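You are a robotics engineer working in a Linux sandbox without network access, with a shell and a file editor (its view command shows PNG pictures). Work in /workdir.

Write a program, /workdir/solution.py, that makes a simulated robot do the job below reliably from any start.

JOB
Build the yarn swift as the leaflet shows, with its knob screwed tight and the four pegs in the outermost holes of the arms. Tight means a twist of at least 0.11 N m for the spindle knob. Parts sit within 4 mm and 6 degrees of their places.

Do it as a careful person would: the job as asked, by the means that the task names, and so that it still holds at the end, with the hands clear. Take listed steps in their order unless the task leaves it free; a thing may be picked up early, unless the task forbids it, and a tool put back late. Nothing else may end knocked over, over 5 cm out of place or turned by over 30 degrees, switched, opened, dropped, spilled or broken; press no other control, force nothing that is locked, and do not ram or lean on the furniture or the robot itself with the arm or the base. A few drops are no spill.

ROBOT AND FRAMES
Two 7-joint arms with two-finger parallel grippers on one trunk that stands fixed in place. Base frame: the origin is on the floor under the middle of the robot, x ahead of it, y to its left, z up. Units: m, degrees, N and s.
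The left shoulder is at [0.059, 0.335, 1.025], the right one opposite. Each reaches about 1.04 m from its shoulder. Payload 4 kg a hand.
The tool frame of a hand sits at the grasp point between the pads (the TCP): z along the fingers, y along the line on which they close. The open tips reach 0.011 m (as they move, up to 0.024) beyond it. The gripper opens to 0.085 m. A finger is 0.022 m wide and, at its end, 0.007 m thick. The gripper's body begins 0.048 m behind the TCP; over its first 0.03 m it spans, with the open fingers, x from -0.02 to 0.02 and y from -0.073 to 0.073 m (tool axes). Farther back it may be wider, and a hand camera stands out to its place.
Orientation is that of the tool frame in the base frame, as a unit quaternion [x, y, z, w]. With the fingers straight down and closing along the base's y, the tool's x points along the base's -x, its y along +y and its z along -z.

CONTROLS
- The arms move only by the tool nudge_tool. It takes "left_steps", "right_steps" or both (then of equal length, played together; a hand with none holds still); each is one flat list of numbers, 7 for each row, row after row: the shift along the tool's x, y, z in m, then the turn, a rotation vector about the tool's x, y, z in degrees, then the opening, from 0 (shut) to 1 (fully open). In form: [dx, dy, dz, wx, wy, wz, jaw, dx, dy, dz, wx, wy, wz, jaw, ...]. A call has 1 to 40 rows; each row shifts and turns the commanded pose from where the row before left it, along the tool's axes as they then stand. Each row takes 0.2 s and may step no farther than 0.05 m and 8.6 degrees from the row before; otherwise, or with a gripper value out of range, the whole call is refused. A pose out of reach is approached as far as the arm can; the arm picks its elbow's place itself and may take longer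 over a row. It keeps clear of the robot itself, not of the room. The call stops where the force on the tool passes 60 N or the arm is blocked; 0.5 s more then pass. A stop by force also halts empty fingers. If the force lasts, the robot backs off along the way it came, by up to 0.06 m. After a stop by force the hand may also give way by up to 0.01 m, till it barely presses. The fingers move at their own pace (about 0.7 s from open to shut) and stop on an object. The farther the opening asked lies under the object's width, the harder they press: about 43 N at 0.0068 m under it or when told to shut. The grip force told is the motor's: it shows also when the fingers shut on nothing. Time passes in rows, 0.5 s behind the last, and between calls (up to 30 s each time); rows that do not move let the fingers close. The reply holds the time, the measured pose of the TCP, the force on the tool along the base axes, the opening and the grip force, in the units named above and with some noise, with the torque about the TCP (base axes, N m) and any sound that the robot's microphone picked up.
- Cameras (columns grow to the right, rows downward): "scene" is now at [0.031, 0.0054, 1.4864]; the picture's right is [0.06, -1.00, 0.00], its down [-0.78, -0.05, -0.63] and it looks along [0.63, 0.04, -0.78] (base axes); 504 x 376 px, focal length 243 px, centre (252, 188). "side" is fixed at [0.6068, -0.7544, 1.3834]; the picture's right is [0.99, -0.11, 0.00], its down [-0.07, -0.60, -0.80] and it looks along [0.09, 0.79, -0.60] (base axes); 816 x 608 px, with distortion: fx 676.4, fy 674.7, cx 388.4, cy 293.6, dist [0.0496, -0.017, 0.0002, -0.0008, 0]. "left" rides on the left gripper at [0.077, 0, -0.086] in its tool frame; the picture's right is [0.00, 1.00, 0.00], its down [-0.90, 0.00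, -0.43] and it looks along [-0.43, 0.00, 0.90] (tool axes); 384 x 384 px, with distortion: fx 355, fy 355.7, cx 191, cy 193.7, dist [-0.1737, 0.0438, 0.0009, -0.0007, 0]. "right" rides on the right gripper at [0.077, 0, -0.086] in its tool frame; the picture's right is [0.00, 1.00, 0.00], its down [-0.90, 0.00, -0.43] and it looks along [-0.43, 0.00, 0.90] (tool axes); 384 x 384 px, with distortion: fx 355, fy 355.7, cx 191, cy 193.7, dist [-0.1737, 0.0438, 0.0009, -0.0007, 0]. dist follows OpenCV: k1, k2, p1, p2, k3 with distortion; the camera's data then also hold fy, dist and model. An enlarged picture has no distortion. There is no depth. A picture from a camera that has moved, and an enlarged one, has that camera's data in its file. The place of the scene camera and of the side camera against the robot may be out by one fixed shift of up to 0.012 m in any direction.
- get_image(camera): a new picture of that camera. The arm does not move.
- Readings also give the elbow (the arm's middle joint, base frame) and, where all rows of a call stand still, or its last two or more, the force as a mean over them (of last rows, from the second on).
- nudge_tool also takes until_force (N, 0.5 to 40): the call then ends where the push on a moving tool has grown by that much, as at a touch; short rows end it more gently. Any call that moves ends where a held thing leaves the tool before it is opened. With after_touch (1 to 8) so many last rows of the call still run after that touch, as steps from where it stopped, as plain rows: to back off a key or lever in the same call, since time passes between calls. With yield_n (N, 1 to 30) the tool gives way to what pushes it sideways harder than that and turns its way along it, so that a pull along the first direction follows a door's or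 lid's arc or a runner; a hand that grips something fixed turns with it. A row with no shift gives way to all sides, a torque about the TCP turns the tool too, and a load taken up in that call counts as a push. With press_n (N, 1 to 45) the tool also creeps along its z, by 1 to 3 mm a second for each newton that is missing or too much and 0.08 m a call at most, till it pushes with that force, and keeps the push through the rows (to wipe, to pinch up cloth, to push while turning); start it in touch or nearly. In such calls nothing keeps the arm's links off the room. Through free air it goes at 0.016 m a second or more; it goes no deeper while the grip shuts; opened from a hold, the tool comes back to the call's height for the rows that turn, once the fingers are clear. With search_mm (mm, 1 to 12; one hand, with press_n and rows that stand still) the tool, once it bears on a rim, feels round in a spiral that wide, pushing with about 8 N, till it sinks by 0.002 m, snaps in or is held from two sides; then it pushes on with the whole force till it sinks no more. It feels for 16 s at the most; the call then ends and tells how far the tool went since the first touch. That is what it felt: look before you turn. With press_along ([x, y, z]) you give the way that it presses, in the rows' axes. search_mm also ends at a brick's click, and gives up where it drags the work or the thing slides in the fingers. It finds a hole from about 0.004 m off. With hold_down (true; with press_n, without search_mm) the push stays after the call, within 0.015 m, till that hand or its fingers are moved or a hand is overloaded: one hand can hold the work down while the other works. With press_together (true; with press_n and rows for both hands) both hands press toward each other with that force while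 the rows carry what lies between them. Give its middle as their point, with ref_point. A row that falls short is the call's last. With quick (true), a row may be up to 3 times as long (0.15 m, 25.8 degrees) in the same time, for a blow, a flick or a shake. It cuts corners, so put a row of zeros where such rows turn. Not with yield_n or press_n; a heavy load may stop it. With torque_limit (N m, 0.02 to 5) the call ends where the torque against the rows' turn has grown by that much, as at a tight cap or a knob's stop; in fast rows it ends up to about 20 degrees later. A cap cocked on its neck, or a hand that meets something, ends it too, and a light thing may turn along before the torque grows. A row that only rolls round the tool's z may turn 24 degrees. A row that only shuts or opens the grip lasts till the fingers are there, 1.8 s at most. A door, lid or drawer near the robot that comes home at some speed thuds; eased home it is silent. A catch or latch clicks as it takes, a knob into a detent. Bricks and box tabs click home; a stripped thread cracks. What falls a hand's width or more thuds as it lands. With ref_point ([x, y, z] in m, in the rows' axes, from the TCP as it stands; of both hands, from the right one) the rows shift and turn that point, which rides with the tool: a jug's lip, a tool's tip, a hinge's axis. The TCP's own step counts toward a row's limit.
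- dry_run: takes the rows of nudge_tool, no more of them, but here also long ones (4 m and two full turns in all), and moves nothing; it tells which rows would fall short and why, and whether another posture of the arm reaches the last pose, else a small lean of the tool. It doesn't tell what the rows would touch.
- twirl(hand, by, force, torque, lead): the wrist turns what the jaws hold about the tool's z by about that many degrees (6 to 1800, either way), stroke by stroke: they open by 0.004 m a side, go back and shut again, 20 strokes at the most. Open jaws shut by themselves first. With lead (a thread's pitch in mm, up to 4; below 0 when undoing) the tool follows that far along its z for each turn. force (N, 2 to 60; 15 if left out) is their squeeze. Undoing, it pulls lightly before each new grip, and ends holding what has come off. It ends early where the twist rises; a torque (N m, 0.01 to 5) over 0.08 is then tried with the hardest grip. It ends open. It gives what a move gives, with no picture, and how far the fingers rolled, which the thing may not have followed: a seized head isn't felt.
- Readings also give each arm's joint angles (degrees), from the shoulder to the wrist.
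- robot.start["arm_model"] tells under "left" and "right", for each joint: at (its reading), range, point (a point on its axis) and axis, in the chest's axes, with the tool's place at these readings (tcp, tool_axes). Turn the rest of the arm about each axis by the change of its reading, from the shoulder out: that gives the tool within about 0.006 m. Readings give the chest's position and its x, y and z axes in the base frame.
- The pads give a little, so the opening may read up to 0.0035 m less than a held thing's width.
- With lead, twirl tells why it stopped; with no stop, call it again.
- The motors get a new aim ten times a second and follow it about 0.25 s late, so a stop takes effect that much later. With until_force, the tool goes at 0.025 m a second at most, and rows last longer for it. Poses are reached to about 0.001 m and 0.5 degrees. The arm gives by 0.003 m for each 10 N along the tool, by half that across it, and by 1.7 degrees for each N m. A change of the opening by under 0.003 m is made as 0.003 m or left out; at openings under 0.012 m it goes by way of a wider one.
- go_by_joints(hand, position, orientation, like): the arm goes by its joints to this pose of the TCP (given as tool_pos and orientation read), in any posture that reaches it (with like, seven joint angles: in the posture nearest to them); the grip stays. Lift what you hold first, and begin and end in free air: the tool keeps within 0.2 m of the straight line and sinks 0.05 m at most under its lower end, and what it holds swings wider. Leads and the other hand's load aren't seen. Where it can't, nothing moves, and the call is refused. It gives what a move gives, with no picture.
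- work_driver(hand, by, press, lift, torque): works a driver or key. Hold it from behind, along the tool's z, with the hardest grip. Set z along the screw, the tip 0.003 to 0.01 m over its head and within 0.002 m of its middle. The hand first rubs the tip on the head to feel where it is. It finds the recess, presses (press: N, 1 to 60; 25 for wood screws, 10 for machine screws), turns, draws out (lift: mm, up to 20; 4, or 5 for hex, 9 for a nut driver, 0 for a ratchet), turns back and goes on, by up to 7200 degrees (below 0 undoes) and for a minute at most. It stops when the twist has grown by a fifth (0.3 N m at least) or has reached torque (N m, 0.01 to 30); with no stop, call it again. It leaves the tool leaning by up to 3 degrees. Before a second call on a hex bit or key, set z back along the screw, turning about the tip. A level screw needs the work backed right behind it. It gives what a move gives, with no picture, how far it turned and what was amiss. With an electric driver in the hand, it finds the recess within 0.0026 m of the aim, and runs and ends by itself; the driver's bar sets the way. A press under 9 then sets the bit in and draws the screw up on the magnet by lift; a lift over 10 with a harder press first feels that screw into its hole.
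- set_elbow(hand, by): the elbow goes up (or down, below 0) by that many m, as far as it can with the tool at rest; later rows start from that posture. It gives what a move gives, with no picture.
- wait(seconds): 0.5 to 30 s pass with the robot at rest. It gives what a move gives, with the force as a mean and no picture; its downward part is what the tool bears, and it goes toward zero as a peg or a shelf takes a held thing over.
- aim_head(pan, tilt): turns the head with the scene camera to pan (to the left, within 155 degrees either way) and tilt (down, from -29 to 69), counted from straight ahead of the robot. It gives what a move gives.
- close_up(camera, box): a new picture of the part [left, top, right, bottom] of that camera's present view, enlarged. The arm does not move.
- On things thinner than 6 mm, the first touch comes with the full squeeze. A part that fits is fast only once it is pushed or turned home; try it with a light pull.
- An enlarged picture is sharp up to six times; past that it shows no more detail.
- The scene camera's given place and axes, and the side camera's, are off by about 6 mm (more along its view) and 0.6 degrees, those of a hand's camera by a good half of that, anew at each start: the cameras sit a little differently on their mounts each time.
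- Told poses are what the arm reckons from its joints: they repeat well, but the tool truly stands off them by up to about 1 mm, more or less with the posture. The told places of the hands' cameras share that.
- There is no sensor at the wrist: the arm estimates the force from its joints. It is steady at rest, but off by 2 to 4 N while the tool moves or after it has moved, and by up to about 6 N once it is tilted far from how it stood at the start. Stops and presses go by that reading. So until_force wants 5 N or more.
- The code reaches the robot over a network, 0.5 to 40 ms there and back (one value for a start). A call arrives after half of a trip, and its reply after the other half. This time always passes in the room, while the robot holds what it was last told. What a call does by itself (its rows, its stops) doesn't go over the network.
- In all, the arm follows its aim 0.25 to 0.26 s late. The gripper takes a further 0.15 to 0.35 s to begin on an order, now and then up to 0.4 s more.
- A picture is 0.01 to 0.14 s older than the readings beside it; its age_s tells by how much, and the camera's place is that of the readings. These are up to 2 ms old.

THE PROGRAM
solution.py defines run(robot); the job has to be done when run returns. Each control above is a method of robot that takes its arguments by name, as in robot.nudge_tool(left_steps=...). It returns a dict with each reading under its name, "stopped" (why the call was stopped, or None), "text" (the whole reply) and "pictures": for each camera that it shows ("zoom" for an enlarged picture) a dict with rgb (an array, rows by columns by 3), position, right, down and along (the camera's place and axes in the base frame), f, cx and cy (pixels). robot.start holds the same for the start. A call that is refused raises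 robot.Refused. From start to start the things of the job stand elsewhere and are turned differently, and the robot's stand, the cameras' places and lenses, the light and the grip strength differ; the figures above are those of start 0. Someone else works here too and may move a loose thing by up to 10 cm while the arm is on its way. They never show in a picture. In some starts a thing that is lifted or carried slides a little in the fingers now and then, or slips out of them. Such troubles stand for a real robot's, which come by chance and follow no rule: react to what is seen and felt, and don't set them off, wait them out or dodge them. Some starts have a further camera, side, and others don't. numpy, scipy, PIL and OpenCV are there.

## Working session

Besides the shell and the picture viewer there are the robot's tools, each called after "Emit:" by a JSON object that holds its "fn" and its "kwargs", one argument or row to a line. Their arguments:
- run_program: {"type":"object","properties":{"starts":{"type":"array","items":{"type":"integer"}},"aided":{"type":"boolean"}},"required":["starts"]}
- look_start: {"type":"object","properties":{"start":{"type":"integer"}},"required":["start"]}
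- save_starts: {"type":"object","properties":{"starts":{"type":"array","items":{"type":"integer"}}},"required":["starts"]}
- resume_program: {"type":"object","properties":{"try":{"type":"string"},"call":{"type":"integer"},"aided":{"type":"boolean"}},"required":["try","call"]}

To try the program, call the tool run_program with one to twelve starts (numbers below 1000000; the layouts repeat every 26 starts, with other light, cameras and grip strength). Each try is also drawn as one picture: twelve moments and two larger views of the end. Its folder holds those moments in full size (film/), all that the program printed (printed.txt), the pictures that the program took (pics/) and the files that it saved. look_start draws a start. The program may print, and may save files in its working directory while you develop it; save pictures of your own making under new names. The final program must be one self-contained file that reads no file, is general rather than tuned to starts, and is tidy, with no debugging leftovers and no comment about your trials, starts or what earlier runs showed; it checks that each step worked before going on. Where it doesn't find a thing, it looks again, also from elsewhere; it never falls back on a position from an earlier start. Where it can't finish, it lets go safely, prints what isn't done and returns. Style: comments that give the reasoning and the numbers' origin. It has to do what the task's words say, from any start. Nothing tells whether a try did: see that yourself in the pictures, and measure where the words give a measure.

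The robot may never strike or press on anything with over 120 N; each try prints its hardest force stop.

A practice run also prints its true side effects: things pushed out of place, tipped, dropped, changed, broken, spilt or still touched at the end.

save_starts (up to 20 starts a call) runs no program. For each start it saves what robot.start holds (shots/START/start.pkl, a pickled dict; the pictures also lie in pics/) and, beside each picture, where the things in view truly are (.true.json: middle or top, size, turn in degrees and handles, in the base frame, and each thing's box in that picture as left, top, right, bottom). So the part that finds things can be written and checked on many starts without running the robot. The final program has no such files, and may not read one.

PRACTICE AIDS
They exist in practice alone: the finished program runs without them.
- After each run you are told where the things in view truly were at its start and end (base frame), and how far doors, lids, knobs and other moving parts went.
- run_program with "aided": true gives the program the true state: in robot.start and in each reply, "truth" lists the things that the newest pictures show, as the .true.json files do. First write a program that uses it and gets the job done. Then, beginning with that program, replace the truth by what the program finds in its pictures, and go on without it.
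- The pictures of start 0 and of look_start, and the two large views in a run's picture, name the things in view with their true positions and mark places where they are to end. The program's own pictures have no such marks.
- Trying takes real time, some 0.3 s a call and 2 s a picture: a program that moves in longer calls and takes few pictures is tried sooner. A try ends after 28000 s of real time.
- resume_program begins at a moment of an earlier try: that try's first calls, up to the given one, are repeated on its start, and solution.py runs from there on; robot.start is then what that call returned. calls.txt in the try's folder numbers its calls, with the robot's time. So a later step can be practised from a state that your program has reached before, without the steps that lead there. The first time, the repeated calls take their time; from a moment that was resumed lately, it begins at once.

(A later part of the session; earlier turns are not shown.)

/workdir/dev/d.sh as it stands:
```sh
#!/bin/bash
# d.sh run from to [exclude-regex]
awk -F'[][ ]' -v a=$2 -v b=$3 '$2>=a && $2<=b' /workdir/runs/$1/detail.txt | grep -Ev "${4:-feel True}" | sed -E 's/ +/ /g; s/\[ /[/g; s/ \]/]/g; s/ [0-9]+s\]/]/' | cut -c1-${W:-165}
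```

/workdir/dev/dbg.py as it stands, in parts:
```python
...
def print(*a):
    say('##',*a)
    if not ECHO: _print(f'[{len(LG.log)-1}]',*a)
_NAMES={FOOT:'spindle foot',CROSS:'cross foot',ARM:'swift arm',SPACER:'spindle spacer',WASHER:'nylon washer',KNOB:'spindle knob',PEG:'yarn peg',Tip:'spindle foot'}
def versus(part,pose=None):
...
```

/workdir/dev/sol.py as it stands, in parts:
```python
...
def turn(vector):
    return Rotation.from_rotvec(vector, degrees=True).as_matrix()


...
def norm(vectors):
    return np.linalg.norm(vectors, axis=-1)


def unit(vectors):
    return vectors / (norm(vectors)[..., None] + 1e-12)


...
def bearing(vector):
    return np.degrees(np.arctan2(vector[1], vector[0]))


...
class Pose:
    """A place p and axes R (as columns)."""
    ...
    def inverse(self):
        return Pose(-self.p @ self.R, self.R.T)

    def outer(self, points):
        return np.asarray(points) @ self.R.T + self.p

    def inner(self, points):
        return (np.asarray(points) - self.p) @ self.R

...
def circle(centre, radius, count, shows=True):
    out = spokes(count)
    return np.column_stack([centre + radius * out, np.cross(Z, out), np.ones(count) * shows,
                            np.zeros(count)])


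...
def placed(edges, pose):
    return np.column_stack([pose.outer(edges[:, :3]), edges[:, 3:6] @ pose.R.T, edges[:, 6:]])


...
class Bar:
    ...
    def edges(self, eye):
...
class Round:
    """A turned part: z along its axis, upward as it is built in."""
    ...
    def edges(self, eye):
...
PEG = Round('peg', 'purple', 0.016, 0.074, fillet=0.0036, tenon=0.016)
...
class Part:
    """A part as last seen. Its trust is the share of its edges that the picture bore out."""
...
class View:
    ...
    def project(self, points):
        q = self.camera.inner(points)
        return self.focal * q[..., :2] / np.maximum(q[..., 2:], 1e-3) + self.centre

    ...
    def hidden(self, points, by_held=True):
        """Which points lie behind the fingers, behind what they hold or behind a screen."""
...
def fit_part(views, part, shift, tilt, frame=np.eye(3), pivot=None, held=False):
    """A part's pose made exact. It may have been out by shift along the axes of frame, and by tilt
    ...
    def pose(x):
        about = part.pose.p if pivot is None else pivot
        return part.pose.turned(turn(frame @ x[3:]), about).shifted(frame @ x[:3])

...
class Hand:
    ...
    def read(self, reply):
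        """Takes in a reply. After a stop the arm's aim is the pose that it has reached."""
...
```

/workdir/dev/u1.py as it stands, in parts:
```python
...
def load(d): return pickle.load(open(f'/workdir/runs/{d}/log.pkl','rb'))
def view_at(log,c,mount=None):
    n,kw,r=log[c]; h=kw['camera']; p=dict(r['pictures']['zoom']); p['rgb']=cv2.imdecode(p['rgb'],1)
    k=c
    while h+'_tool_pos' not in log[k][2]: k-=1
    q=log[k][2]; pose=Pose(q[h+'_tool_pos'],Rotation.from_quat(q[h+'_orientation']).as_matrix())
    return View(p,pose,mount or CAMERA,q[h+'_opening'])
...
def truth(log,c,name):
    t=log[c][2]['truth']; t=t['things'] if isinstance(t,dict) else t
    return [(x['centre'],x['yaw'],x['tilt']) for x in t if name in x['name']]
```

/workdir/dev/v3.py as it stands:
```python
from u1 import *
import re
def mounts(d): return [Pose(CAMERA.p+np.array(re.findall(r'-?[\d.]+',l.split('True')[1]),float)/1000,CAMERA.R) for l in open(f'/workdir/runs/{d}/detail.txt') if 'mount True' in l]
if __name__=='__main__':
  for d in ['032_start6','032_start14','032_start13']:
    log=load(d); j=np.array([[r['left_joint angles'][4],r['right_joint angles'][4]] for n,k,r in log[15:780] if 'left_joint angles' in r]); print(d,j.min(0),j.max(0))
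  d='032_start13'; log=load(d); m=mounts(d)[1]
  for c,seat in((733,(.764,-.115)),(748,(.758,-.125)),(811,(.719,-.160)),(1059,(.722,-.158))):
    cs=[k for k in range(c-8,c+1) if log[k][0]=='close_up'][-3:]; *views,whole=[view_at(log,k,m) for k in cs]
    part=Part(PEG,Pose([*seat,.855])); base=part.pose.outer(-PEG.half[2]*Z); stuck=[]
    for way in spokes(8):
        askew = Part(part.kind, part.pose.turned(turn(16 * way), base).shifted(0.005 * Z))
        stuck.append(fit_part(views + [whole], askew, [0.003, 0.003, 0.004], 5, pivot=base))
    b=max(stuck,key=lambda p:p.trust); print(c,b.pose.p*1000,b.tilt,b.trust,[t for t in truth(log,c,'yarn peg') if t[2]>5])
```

View /workdir/pics/m.png

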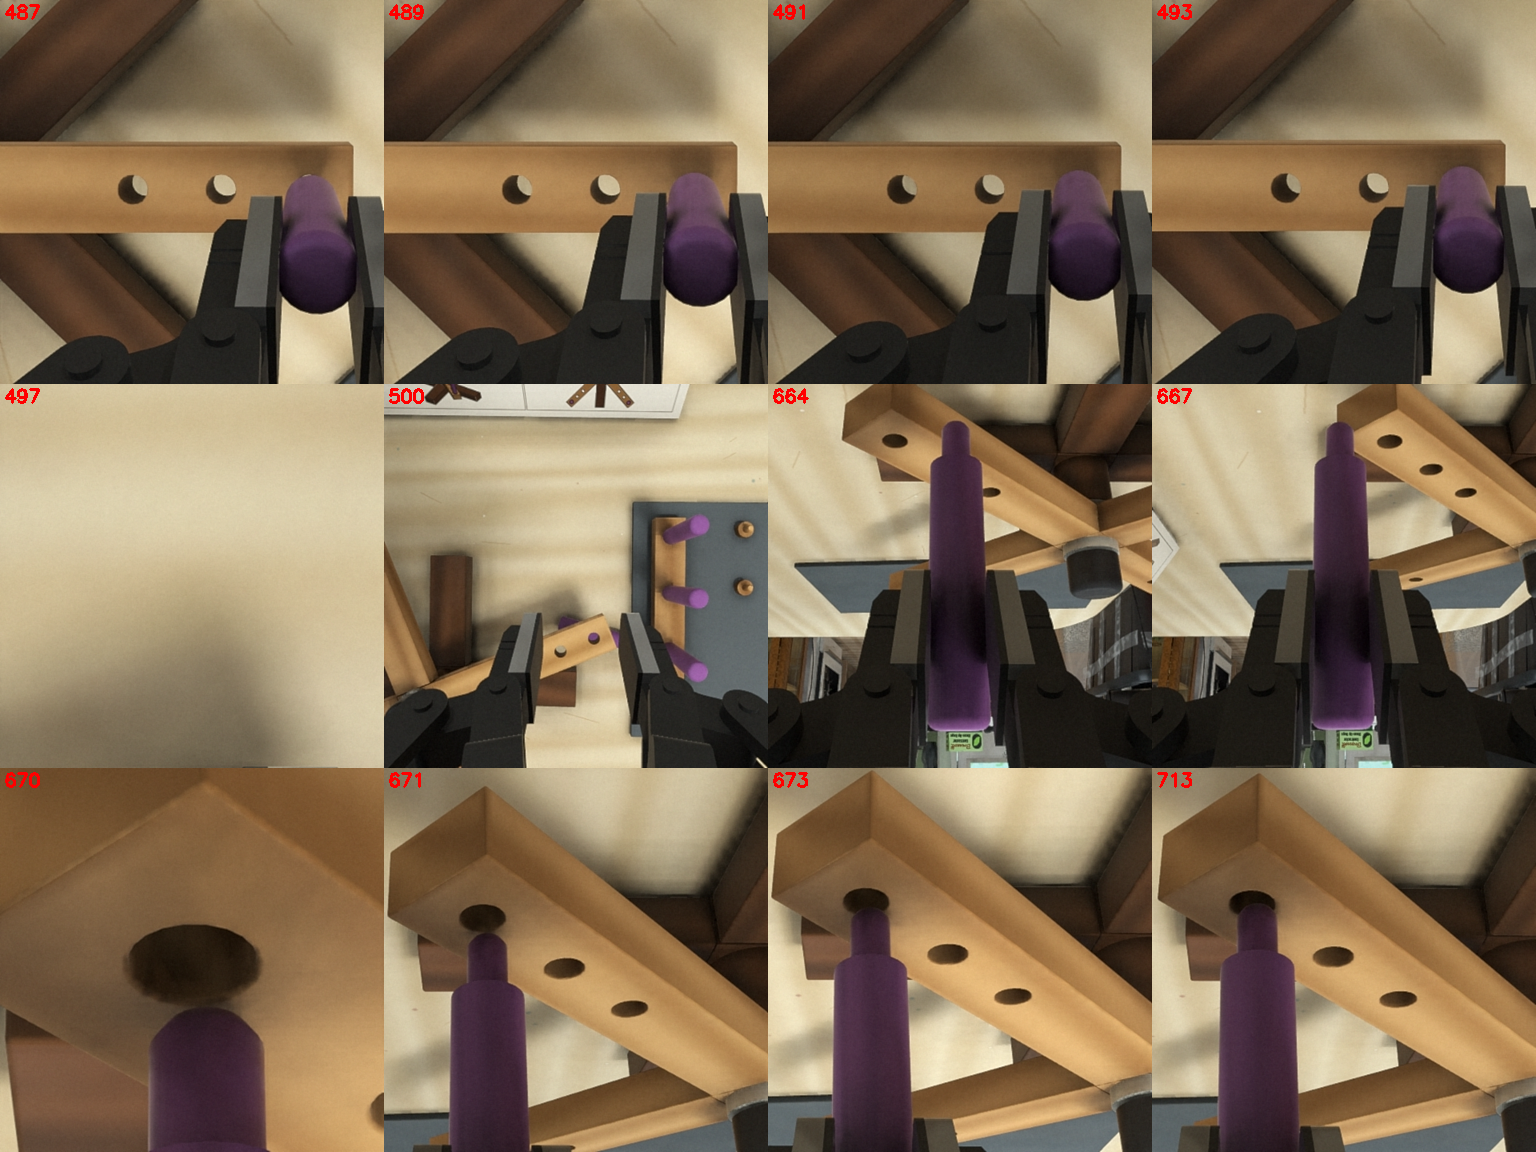

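```bash
cd /workdir/dev; cat > v4.py <<'E'
from v3 import *
d='033_start23'; log=load(d); m=mounts(d)[1]
for c in (483,487,489,491,493,497,499,500):
    print(c,[t for t in truth(log,c,'yarn peg') if t[0][1]>-.24],truth(log,c,'swift arm'))
print(log[494][2]['text'][:60],[ (k,v) for c in (494,495,496) for k,v in log[c][2].items() if 'sound' in k or 'right_grip' in k or k=='stopped'])
ims=[]
for c in (658,667,675):
    v=view_at(log,c,m); t=min(truth(log,c,'yarn peg'),key=lambda t:norm(t[0]-v.tool.p)); print(c,t,v.tool.inner(t[0])*1000)
    held=Part(PEG,v.tool.inverse()*Pose(t[0],np.eye(3) if t[2]<45 else turn(bearing(-v.tool.R[:,2])*Z)@turn(90*Y))*Pose(.008*Z))
    for sc in(1,):
        f=fit_part([v],held,np.array([2,.3,2])/1000,[.3,4,.3],pivot=0*Z,held=True); print('  ',held.pose.p*1000,f.pose.p*1000,f.trust,np.degrees(np.arcsin(f.pose.R[0,2])),np.degrees(np.arcsin(held.pose.R[0,2])))
    im=cv2.resize(v.rgb[...,::-1].astype(np.uint8),None,fx=3,fy=3,interpolation=cv2.INTER_CUBIC)
    im=(255*(im/255.)**.6).astype(np.uint8)
    for part,col in((f,(0,255,0)),):
        P=v.tool*part.pose; e=placed(PEG.edges(P.inner(v.camera.p)),P); e=e[(e[:,6]>0)&~v.hidden(e[:,:3],False)]
        for q in v.project(e[:,:3]): cv2.circle(im,tuple(np.rint((q+.5)*3-.5).astype(int)),1,col,-1)
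    w=im.shape[1]; ims.append(im[:,w//2-200:w//2+200])
cv2.imwrite('/workdir/pics/m.png',np.hstack(ims))
E
python3 v4.py
```

```text
483 [([0.704, -0.143, 0.881], -45.0, 0)] [([0.634, -0.026, 0.809], -44.0, 0), ([0.634, -0.026, 0.809], 46.0, 180)]
487 [([0.745, -0.135, 0.868], -54.0, 0)] [([0.634, -0.026, 0.809], -44.0, 0), ([0.634, -0.026, 0.809], 46.0, 180)]
489 [([0.745, -0.135, 0.861], -54.0, 0)] [([0.634, -0.026, 0.809], -44.0, 0), ([0.634, -0.026, 0.809], 46.0, 180)]
491 [([0.745, -0.134, 0.857], -54.0, 0)] [([0.634, -0.026, 0.809], -44.0, 0), ([0.634, -0.026, 0.809], 46.0, 180)]
493 [([0.745, -0.134, 0.852], -54.0, 0)] [([0.634, -0.026, 0.809], -44.0, 0), ([0.634, -0.026, 0.809], 46.0, 180)]
497 [([0.684, -0.187, 0.749], 158.0, 92)] [([0.636, -0.031, 0.809], -158.0, 0), ([0.635, -0.032, 0.809], -68.0, 180)]
499 [([0.684, -0.187, 0.749], 158.0, 92)] [([0.636, -0.031, 0.809], -158.0, 0), ([0.635, -0.032, 0.809], -68.0, 180)]
500 [([0.684, -0.187, 0.749], 158.0, 92)] [([0.636, -0.031, 0.809], -158.0, 0), ([0.635, -0.032, 0.809], -68.0, 180)]
clock: 831.2
left_tool_pos: [0.58, 0.3998, 1.03]
left_orient [('stopped', None), ('right_grip_force', 0.0), ('stopped', None), ('right_grip_force', 0.1), ('stopped', None), ('right_grip_force', 0.0)]
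658 ([0.545, -0.336, 0.788], 0.0, 90) [ 5.17 -0.37 39.  ]
   [ 0.03 -0.37 32.87] [ 0.37 -0.46 30.58] 0.9148936170212766 -41.000459268871204 -39.98598036538875
667 ([0.763, -0.178, 0.879], -105.0, 0) [ 4.    0.08 39.18]
   [-1.08  0.12 33.  ] [ 0.26 -0.27 30.89] 0.8260869565217391 -41.095742816790406 -39.43194747280501
675 ([0.741, -0.141, 0.876], -105.0, 2) [ 5.57  0.6  40.56]
   [ 0.26  0.67 34.58] [ 1.28  0.17 32.92] 0.7303370786516854 -42.00212319911428 -41.65819570864589
```

View /workdir/pics/m.png

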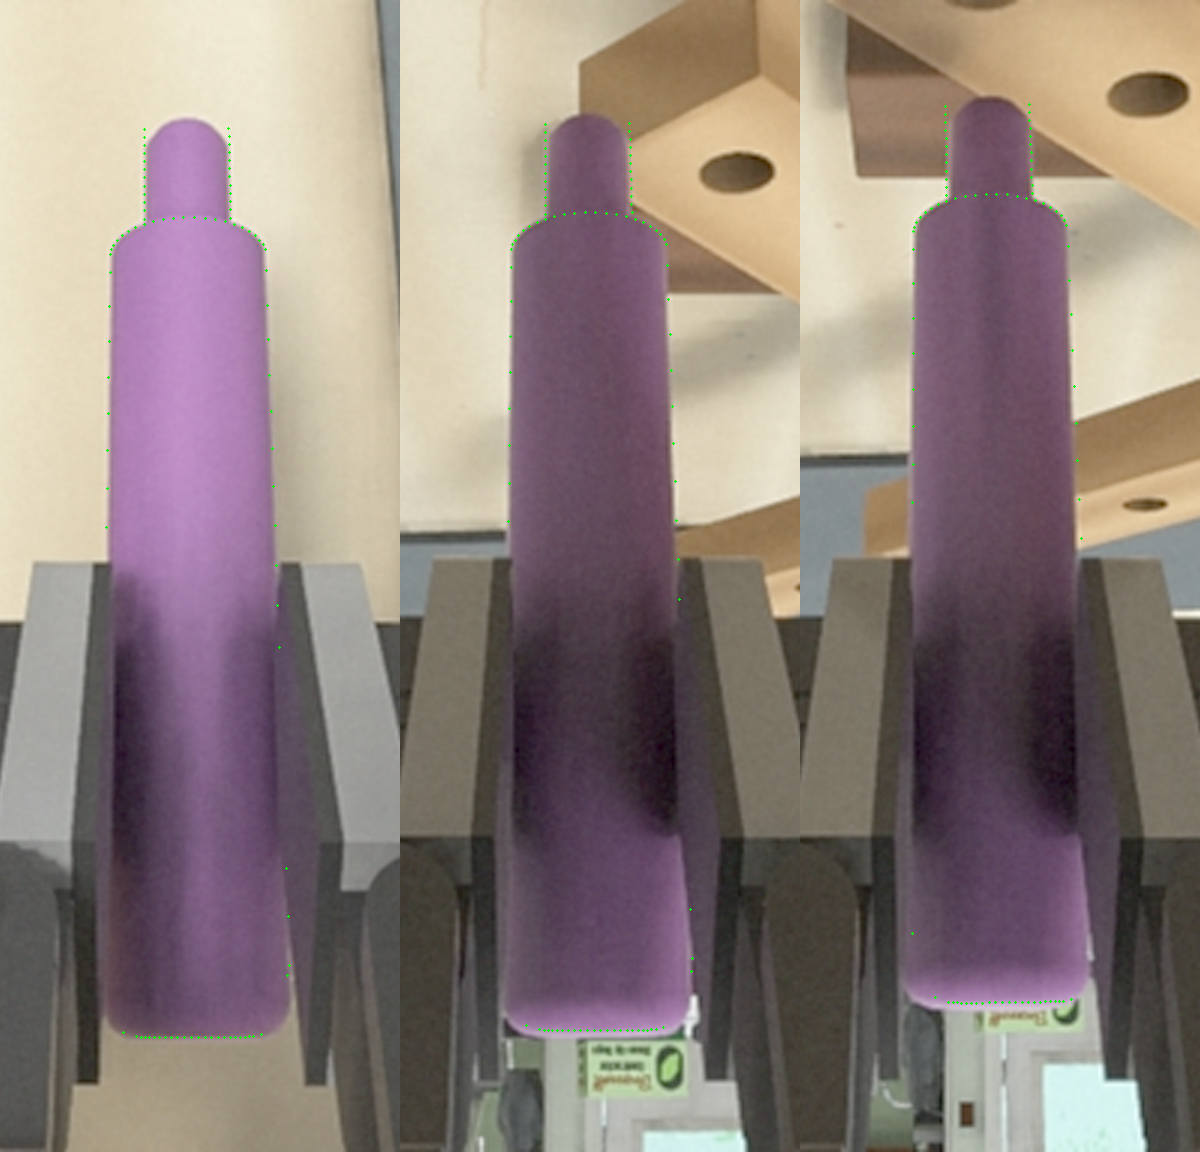

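```bash
cd /workdir; cat > solution.py <<'E'
def run(robot):
    def show(tag):
        r = robot.get_image(camera='scene'); t = r['truth']; t = t['things'] if isinstance(t, dict) else t
        r = robot.get_image(camera='right'); u = r['truth']; t += u['things'] if isinstance(u, dict) else u
        print(tag, sorted({(x['name'][-3:], *x['centre'], x['yaw'], x['tilt']) for x in t if x['name'] == 'swift arm' and x['tilt'] < 90 or x['name'] == 'yarn peg' and x['centre'][1] > -.24}))
    robot.nudge_tool(right_steps=[0]*6+[0.032/0.085]); show('open')
    robot.wait(seconds=1); show('wait')
    for i in range(3):
        robot.nudge_tool(right_steps=[0.0166*0.42,0,-0.0166*0.9,0,0,0,0.032/0.085]); show('rise')
    robot.wait(seconds=3); show('wait')
E
sed -n '492,497p' runs/033_start23/calls.txt | cut -c1-200
```

```text
492 830.0 s nudge_tool
493 830.1 s close_up
494 831.2 s nudge_tool
495 832.8 s nudge_tool
496 835.9 s nudge_tool
497 835.9 s close_up
```

Emit:
{"fn": "resume_program", "kwargs": {
  "try": "033_start23",
  "call": 493,
  "aided": true
}}

```text
start 23: the program ran to its end; ended at 839 s after 18 calls; force stops 0; side effects: none; picture: runs/034_start23/film.png
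truly, at the start (base frame, m): spindle foot middle [0.708, 0.074, 0.789], turned 20.0 degrees; cross foot middle [0.673, 0.211, 0.758], turned -5.0 degrees; spindle spacer middle [0.543, -0.309, 0.755], turned -6.0 degrees; nylon washer middle [0.735, -0.335, 0.757], turned -90.0 degrees; nylon washer middle [0.795, -0.335, 0.757], turned -90.0 degrees; swift arm middle [0.705, 0.297, 0.755], turned 4.0 degrees; swift arm middle [0.701, 0.363, 0.755], turned 4.0 degrees; yarn peg middle [0.615, -0.255, 0.792], turned -90.0 degrees; yarn peg middle [0.672, -0.255, 0.792], turned -90.0 degrees; yarn peg middle [0.729, -0.255, 0.792], turned -90.0 degrees; yarn peg middle [0.786, -0.255, 0.792], turned -90.0 degrees; spindle knob middle [0.686, -0.314, 0.757], turned 59.0 degrees; arm board middle [0.705, 0.297, 0.743], turned -86.0 degrees
truly, at the end (base frame, m): spindle foot middle [0.642, -0.035, 0.789], turned 87.0 degrees; cross foot middle [0.642, -0.035, 0.752], turned -3.0 degrees; spindle spacer middle [0.642, -0.035, 0.779], turned -22.0 degrees; nylon washer middle [0.642, -0.035, 0.797], turned -169.0 degrees; nylon washer middle [0.642, -0.035, 0.821], turned 172.0 degrees; swift arm middle [0.643, -0.035, 0.809], turned -137.0 degrees; swift arm middle [0.643, -0.035, 0.809], turned -47.0 degrees; yarn peg middle [-0.013, -0.187, 0.054], turned 105.0 degrees; yarn peg middle [0.672, -0.255, 0.792], turned -90.0 degrees; yarn peg middle [0.729, -0.255, 0.792], turned -90.0 degrees; yarn peg middle [0.786, -0.255, 0.792], turned -90.0 degrees; spindle knob middle [0.642, -0.035, 0.836], turned 11.0 degrees; peg board middle [0.7, -0.295, 0.751], turned -90.0 degrees; swift leaflet middle [1.01, -0.058, 0.873], turned -90.0 degrees; arm board middle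 [0.705, 0.297, 0.743], turned -86.0 degrees
open [('arm', 0.643, -0.035, 0.809, -133.0, 0), ('arm', 0.643, -0.035, 0.809, -132.0, 0), ('peg', 0.138, -0.141, 0.309, 178.0, 55), ('peg', 0.164, -0.142, 0.367, -159.0, 69)]
wait [('arm', 0.643, -0.035, 0.809, -137.0, 0), ('peg', -0.013, -0.187, 0.054, 105.0, 90)]
rise [('arm', 0.643, -0.035, 0.809, -137.0, 0), ('peg', -0.013, -0.187, 0.054, 105.0, 90)]
rise [('arm', 0.643, -0.035, 0.809, -137.0, 0), ('peg', -0.013, -0.187, 0.054, 105.0, 90)]
rise [('arm', 0.643, -0.035, 0.809, -137.0, 0), ('peg', -0.013, -0.187, 0.054, 105.0, 90)]
wait [('arm', 0.643, -0.035, 0.809, -137.0, 0), ('peg', -0.013, -0.187, 0.054, 105.0, 90)]
```

```bash
cd /workdir; cat > dev/x6.py <<'E'
import numpy as np
def run(robot):
    def show(tag):
        r = robot.get_image(camera='right'); t = r['truth']; t = t['things'] if isinstance(t, dict) else t
        print(tag, sorted({(x['name'][-3:], *x['centre'], x['yaw'], x['tilt']) for x in t if x['name'] == 'swift arm' and x['tilt'] < 90 or x['name'] == 'yarn peg' and x['centre'][1] > -.24}))
    def down(d, jaw=0):
        from scipy.spatial.transform import Rotation
        R = Rotation.from_quat(robot.start['right_orientation'] if 'right_orientation' in robot.start else last['right_orientation']).as_matrix()
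        return robot.nudge_tool(right_steps=[*map(float, np.array([0, 0, -d]) @ R), 0, 0, 0, jaw] + [0]*6+[jaw])
    last = robot.wait(seconds=WAIT); show('start')
    for d in STEPS:
        r = down(d); show(f'down {r["right_tool_pos"]} {r["right_force"]}')
    for o in OPEN:
        robot.nudge_tool(right_steps=[0]*6+[o/0.085]); show(f'open {o}')
E
(cat dev/x6.py; echo "WAIT=5; STEPS=[]; OPEN=[.032]") > solution.py
```

```text
(no output)
```

Emit:
{"fn": "resume_program", "kwargs": {
  "try": "033_start23",
  "call": 493,
  "aided": true
}}

```text
start 23: the program ran to its end; ended at 837 s after 4 calls; force stops 0; side effects: ys peg1 on the floor; picture: runs/035_start23/film.png
truly, at the start (base frame, m): spindle foot middle [0.708, 0.074, 0.789], turned 20.0 degrees; cross foot middle [0.673, 0.211, 0.758], turned -5.0 degrees; spindle spacer middle [0.543, -0.309, 0.755], turned -6.0 degrees; nylon washer middle [0.735, -0.335, 0.757], turned -90.0 degrees; nylon washer middle [0.795, -0.335, 0.757], turned -90.0 degrees; swift arm middle [0.705, 0.297, 0.755], turned 4.0 degrees; swift arm middle [0.701, 0.363, 0.755], turned 4.0 degrees; yarn peg middle [0.615, -0.255, 0.792], turned -90.0 degrees; yarn peg middle [0.672, -0.255, 0.792], turned -90.0 degrees; yarn peg middle [0.729, -0.255, 0.792], turned -90.0 degrees; yarn peg middle [0.786, -0.255, 0.792], turned -90.0 degrees; spindle knob middle [0.686, -0.314, 0.757], turned 59.0 degrees; arm board middle [0.705, 0.297, 0.743], turned -86.0 degrees
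truly, at the end (base frame, m): spindle foot middle [0.634, -0.026, 0.789], turned 90.0 degrees; cross foot middle [0.634, -0.026, 0.752], turned -1.0 degrees; spindle spacer middle [0.633, -0.026, 0.779], turned -7.0 degrees; nylon washer middle [0.634, -0.026, 0.821], turned -136.0 degrees; swift arm middle [0.634, -0.026, 0.809], turned -65.0 degrees; swift arm middle [0.634, -0.026, 0.809], turned 24.0 degrees; yarn peg middle [0.701, -0.163, 0.848], turned -79.0 degrees; yarn peg middle [0.672, -0.255, 0.792], turned -90.0 degrees; yarn peg middle [0.729, -0.255, 0.792], turned -90.0 degrees; yarn peg middle [0.786, -0.255, 0.792], turned -90.0 degrees; spindle knob middle [0.634, -0.026, 0.836], turned 14.0 degrees; peg board middle [0.7, -0.295, 0.751], turned -90.0 degrees; swift leaflet middle [1.01, -0.058, 0.873], turned -90.0 degrees; arm board middle [0.705, 0.297, 0.743], turned -86.0 degrees
start [('arm', 0.634, -0.026, 0.809, -44.0, 0), ('peg', 0.745, -0.134, 0.852, -54.0, 0)]
open 0.032 [('arm', 0.634, -0.026, 0.809, -65.0, 0), ('peg', 0.701, -0.163, 0.848, -79.0, 5)]
```

```bash
cd /workdir; (cat dev/x6.py; echo "WAIT=.5; STEPS=[.002,.002,.001]; OPEN=[.032]") > solution.py
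```

```text
(no output)
```

Emit:
{"fn": "resume_program", "kwargs": {
  "try": "033_start23",
  "call": 493,
  "aided": true
}}

```text
start 23: the program ran to its end; ended at 835 s after 10 calls; force stops 0; side effects: none; picture: runs/036_start23/film.png
truly, at the start (base frame, m): spindle foot middle [0.708, 0.074, 0.789], turned 20.0 degrees; cross foot middle [0.673, 0.211, 0.758], turned -5.0 degrees; spindle spacer middle [0.543, -0.309, 0.755], turned -6.0 degrees; nylon washer middle [0.735, -0.335, 0.757], turned -90.0 degrees; nylon washer middle [0.795, -0.335, 0.757], turned -90.0 degrees; swift arm middle [0.705, 0.297, 0.755], turned 4.0 degrees; swift arm middle [0.701, 0.363, 0.755], turned 4.0 degrees; yarn peg middle [0.615, -0.255, 0.792], turned -90.0 degrees; yarn peg middle [0.672, -0.255, 0.792], turned -90.0 degrees; yarn peg middle [0.729, -0.255, 0.792], turned -90.0 degrees; yarn peg middle [0.786, -0.255, 0.792], turned -90.0 degrees; spindle knob middle [0.686, -0.314, 0.757], turned 59.0 degrees; arm board middle [0.705, 0.297, 0.743], turned -86.0 degrees
truly, at the end (base frame, m): spindle foot middle [0.634, -0.026, 0.789], turned 90.0 degrees; cross foot middle [0.634, -0.026, 0.752], turned -1.0 degrees; spindle spacer middle [0.634, -0.026, 0.779], turned -7.0 degrees; nylon washer middle [0.634, -0.025, 0.821], turned -116.0 degrees; swift arm middle [0.634, -0.026, 0.809], turned -44.0 degrees; swift arm middle [0.634, -0.026, 0.809], turned 46.0 degrees; yarn peg middle [0.745, -0.134, 0.847], turned -54.0 degrees; yarn peg middle [0.672, -0.255, 0.792], turned -90.0 degrees; yarn peg middle [0.729, -0.255, 0.792], turned -90.0 degrees; yarn peg middle [0.786, -0.255, 0.792], turned -90.0 degrees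; spindle knob middle [0.634, -0.026, 0.836], turned 14.0 degrees; peg board middle [0.7, -0.295, 0.751], turned -90.0 degrees; swift leaflet middle [1.01, -0.058, 0.873], turned -90.0 degrees; arm board middle [0.705, 0.297, 0.743], turned -86.0 degrees
start [('arm', 0.634, -0.026, 0.809, -44.0, 0), ('peg', 0.745, -0.134, 0.852, -54.0, 0)]
down [0.7401, -0.1405, 0.8914] [1.3, 0.8, 1.0] [('arm', 0.634, -0.026, 0.809, -44.0, 0), ('peg', 0.745, -0.134, 0.849, -54.0, 0)]
down [0.7402, -0.1406, 0.8897] [0.6, 0.5, 0.7] [('arm', 0.634, -0.026, 0.809, -44.0, 0), ('peg', 0.745, -0.134, 0.848, -54.0, 0)]
down [0.7405, -0.1406, 0.8884] [0.5, 0.4, 0.6] [('arm', 0.634, -0.026, 0.809, -44.0, 1), ('peg', 0.745, -0.134, 0.847, -54.0, 0)]
open 0.032 [('arm', 0.634, -0.026, 0.809, -44.0, 0), ('peg', 0.745, -0.134, 0.847, -54.0, 0)]
```

```bash
cd /workdir/dev; cat > v5.py <<'E'
from v3 import *
import sol
# hold views of pegs: (view, true centre, true tilt)
data=[]
for d in ['033_start23','033_start17','033_start20','033_start3','033_start12']:
    log=load(d); ms=mounts(d)
    for l in open(f'/workdir/runs/{d}/detail.txt'):
        if 'hold peg' in l:
            c=int(l[1:].split()[0]); inh=np.array(re.findall(r'-?[\d.]+',l.split('in hand')[1]),float)/1000
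            if log[c][0]!='close_up': continue
            v=view_at(log,c,ms[log[c][1]['camera']=='right']); ts=truth(log,c,'yarn peg')
            if not ts: continue
            t=min(ts,key=lambda t:norm(t[0]-v.tool.p))
            if t[2]<2 and norm(t[0]-v.tool.p)<.06: data.append((d,v,np.array(t[0]),v.tool.R[2,0]<0))
    del log
side=[x for x in data if x[3]][:10]; top=[x for x in data if not x[3]][::4]
print(len(side),len(top))
for h,f in((.074,.0036),(.075,.0036),(.075,.0025),(.075,.0018),(.076,.0025)):
    k=Round('peg','purple',.016,h,fillet=f,tenon=.09-h); out=''
    for S in(side,top):
        E=[]
        for d,v,t,_ in S:
            g=Part(k,v.tool.inverse()*Pose(t+(.045-h/2)*Z)); r=fit_part([v],g,np.array([2,.3,2])/1000,[.3,4,.3],pivot=0*Z,held=True)
            P=v.tool*r.pose; fw=unit(np.cross(v.tool.R[:,1],-Z)); e=P.outer(-(h/2+.09-h)*Z)-(t-.045*Z); E.append([e@fw*1000,e[2]*1000,r.trust])
        out+=f'  tip fwd,z,q {np.mean(E,0)} sd {np.std(E,0)[:2]}'
    print(h,f,out)
E
python3 v5.py; cd ..; python3 - <<'E'
import re,glob,numpy as np
R=[]
for f in glob.glob('/workdir/runs/033_*/detail.txt'):
    v=re.findall(r'lined|rocked (-?[\d.]+) mm q ([\d.]+)',open(f).read()); cur=[]
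    for a,q in v+[('','')]:
        if a=='': 
            if len(cur)==4: R.append(cur)
            cur=[]
        else: cur.append(float(a))
R=np.array(R); print(len(R),R.mean(0).round(2),R.std(0).round(2),R.min(0),R.max(0))
E
grep -c lined runs/033_*/detail.txt | tr '\n' ' '
```

```text
10 17
0.074 0.0036   tip fwd,z,q [ 3.04 -0.51  0.77] sd [0.75 1.08]  tip fwd,z,q [ 0.28 -0.    0.95] sd [1.08 0.64]
0.075 0.0036   tip fwd,z,q [ 1.36 -0.58  0.83] sd [0.61 1.09]  tip fwd,z,q [0.15 0.37 0.95] sd [1.09 0.59]
0.075 0.0025   tip fwd,z,q [ 1.17 -0.49  0.84] sd [0.72 1.13]  tip fwd,z,q [ 0.04 -0.16  0.94] sd [1.09 0.59]
0.075 0.0018   tip fwd,z,q [ 1.11 -0.49  0.81] sd [0.61 1.19]  tip fwd,z,q [-0.03 -0.5   0.93] sd [1.1  0.59]
0.076 0.0025   tip fwd,z,q [-0.41 -0.48  0.86] sd [0.64 1.18]  tip fwd,z,q [-0.08  0.29  0.93] sd [1.1 0.6]
50 [-0.06  0.09  0.08  0.1 ] [0.68 0.33 0.37 0.39] [-1.2 -0.6 -0.7 -0.7] [1.4 0.8 1.1 1.2]
runs/033_start10/detail.txt:5 runs/033_start12/detail.txt:4 runs/033_start16/detail.txt:4 runs/033_start17/detail.txt:6 runs/033_start19/detail.txt:4 runs/033_start20/detail.txt:6 runs/033_start22/detail.txt:4 runs/033_start23/detail.txt:22 runs/033_start24/detail.txt:4 runs/033_start3/detail.txt:9 runs/033_start4/detail.txt:4 runs/033_start7/detail.txt:4 
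```

```bash
cd /workdir; python3 - <<'E'
import pickle,glob,numpy as np
log=pickle.load(open('/workdir/runs/033_start17/log.pkl','rb'))
last=None
for c,(n,kw,r) in enumerate(log):
    j=r.get('right_joint angles')
    if j and (last is None or (j[5]<0)!=(last[5]<0)): print(c,n,last,'->',j,r['right_tool_pos'])
    last=j or last
for d in (3,16,20,23):
    log=pickle.load(open(f'/workdir/runs/033_start{d}/log.pkl','rb'))
    for h in('left','right'):
        j=np.array([r[h+'_joint angles'] for n,k,r in log[4:] if 'left_joint angles' in r]); print(d,h,j.min(0).round(),j.max(0).round())
E
W=150 dev/d.sh 033_start17 720 1135 "feel True|  hold|  plan|dry:|rocked|fell short|swift spin" | head -50
```

```text
0 start None -> [120.1, -39.6, 76.9, 94.1, 38.7, 95.0, 137.1] [0.4275, -0.3365, 1.0751]
181 nudge_tool [13.7, 10.0, 10.0, 104.2, 0.1, 41.1, -4.3] -> [-22.1, 36.0, -25.1, 137.0, -16.4, -35.2, 24.6] [0.551, -0.3445, 0.842]
662 go_by_joints [-16.4, 74.6, -113.7, 59.1, -90.3, -89.9, 175.3] -> [-0.5, 40.9, -16.8, 58.1, -4.4, 58.7, 33.4] [0.7403, -0.1586, 1.0298]
1095 nudge_tool [-31.4, 52.5, -50.7, 104.1, 34.5, 0.6, 18.2] -> [-31.5, 64.3, -47.1, 98.9, 38.7, -2.5, 23.6] [0.7041, -0.1912, 0.805]
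1105 nudge_tool [-31.9, 64.2, -47.4, 99.0, 38.5, -2.2, 23.9] -> [-0.9, 70.8, -26.8, 26.0, -14.6, 80.0, -95.3] [0.7638, -0.0801, 0.9079]
3 left [ -46.   14.  -50.   24.  -14.   14. -104.] [ 68.  67.  45. 107.  43.  99.  23.]
3 right [ -18.   10.  -57.   44.  -42.  -20. -164.] [ 65.  67.  47. 130.  30.  83.  59.]
16 left [ -42.   14.  -43.   24.  -12.   13. -103.] [ 77.  66.  31. 108.  42.  99.  19.]
16 right [ -12.    6.  -38.   46.  -51.  -11. -164.] [ 66.  62.  49. 130.  27.  81.  71.]
20 left [ -42.   14.  -43.   30.  -13.   14. -103.] [ 66.  67.  44. 108.  44.  85.  74.]
20 right [ -37.   12.  -24.   27.  -67.  -46. -165.] [ 71.  68.  63. 130.  28.  90.  90.]
23 left [ -42.   14.  -42.   24.  -13.   11. -103.] [ 61.  66.  37. 107.  42.  99.  29.]
23 right [ -67.   10.  -78.   24.  -47.  -45. -165.] [ 69.  89.  52. 130.  43.  94.  89.]
[727] stop: stopped in row 11 (right hand): the held thing left the tool; the comm
[727] SOUND thud
[727] ## peg: it slipped out of the fingers
[733] stock peg786,-305 peg702,-167/90
[745] inspect peg [741.8 -144.1 855.5] tilt 6.3 q 0.00 | err [35.8 28.9 99.5] tilt 90
[745] == confirm peg False
[750] stock peg785,-304 peg702,-166/90
[769] turned arms 27.1
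[769] ## peg: the fingers had no room to grip it
[775] stock peg785,-304 peg701,-165/90
[787] inspect peg [786.2 -79.2 853.7] tilt 1.0 q 0.00 | err [80.2 93.8 97.7] tilt 90
[787] == confirm peg False
[792] stock peg785,-305 peg702,-168/90
[818] target arm [632.9 -29.4 810.7] tilt 0.2 q 0.94 yaw -16.7 | err [-0.1 -0.4 1.7] tilt 0 yaw 163.0
[821] lined: true peg - hole [-0.23 0.32 5.] tilt 0 | mouth err [0.1 0.21 1.24]
[833] lined: true peg - hole [-0.23 0.32 5.] tilt 0 | mouth err [-1.4 0.21 1.24]
[844] lined: true peg - hole [-0.23 -1.68 5.] tilt 0 | mouth err [0.1 -1.29 1.24]
[860] inspect peg [781.2 -75.4 856.3] tilt 0.1 q 1.00 | err [0.2 -0.4 0.3] tilt 0
[860] == confirm peg True
[860] >>>> step 14 peg resume at 858
[880] turned arms 62.2
[894] stock peg703,-167/90
[915] turned arms 28.1
[915] ## peg: the fingers had no room to grip it
[921] stock peg702,-165/90
[933] inspect peg [783.8 -78.1 855.4] tilt 3.9 q 0.00 | err [77.8 94.9 99.4] tilt 90
[933] == confirm peg False
[937] stock peg703,-166/90
[983] turned arms -26.5
[997] slid swift [-24.03 -0.09 0.]
[997] ## peg: the fingers had no room to grip it
[1003] stock peg703,-166/90
[1018] inspect peg [723.5 -146.8 857.1] tilt 7.3 q 0.00 | err [17.5 26.2 101.1] tilt 90
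[1018] == confirm peg False
[1022] stock peg702,-166/90
[1041] turned arms 32.0
[1041] ## peg: the fingers had no room to grip it
[1047] stock peg701,-165/90
[1059] inspect peg [767.3 -61. 853.9] tilt 3.0 q 0.00 | err [61.3 112. 97.9] tilt 90
[1059] == confirm peg False
[1063] stock peg702,-166/90
[1091] put down peg [720.6 -174.3 748.3] tilt 90.0 q 1.00 | err [-4.4 -5.3 -35.7] tilt 90
[1113] target arm [611.7 -31.6 809.2] tilt 0.1 q 0.77 yaw 168.4 | err [-0.3 -0.6 0.2] tilt 0 yaw -103.0
[1116] lined: true peg - hole [0.39 2.23 5.] tilt 2 | mouth err [-0.11 0.56 0.48]
```

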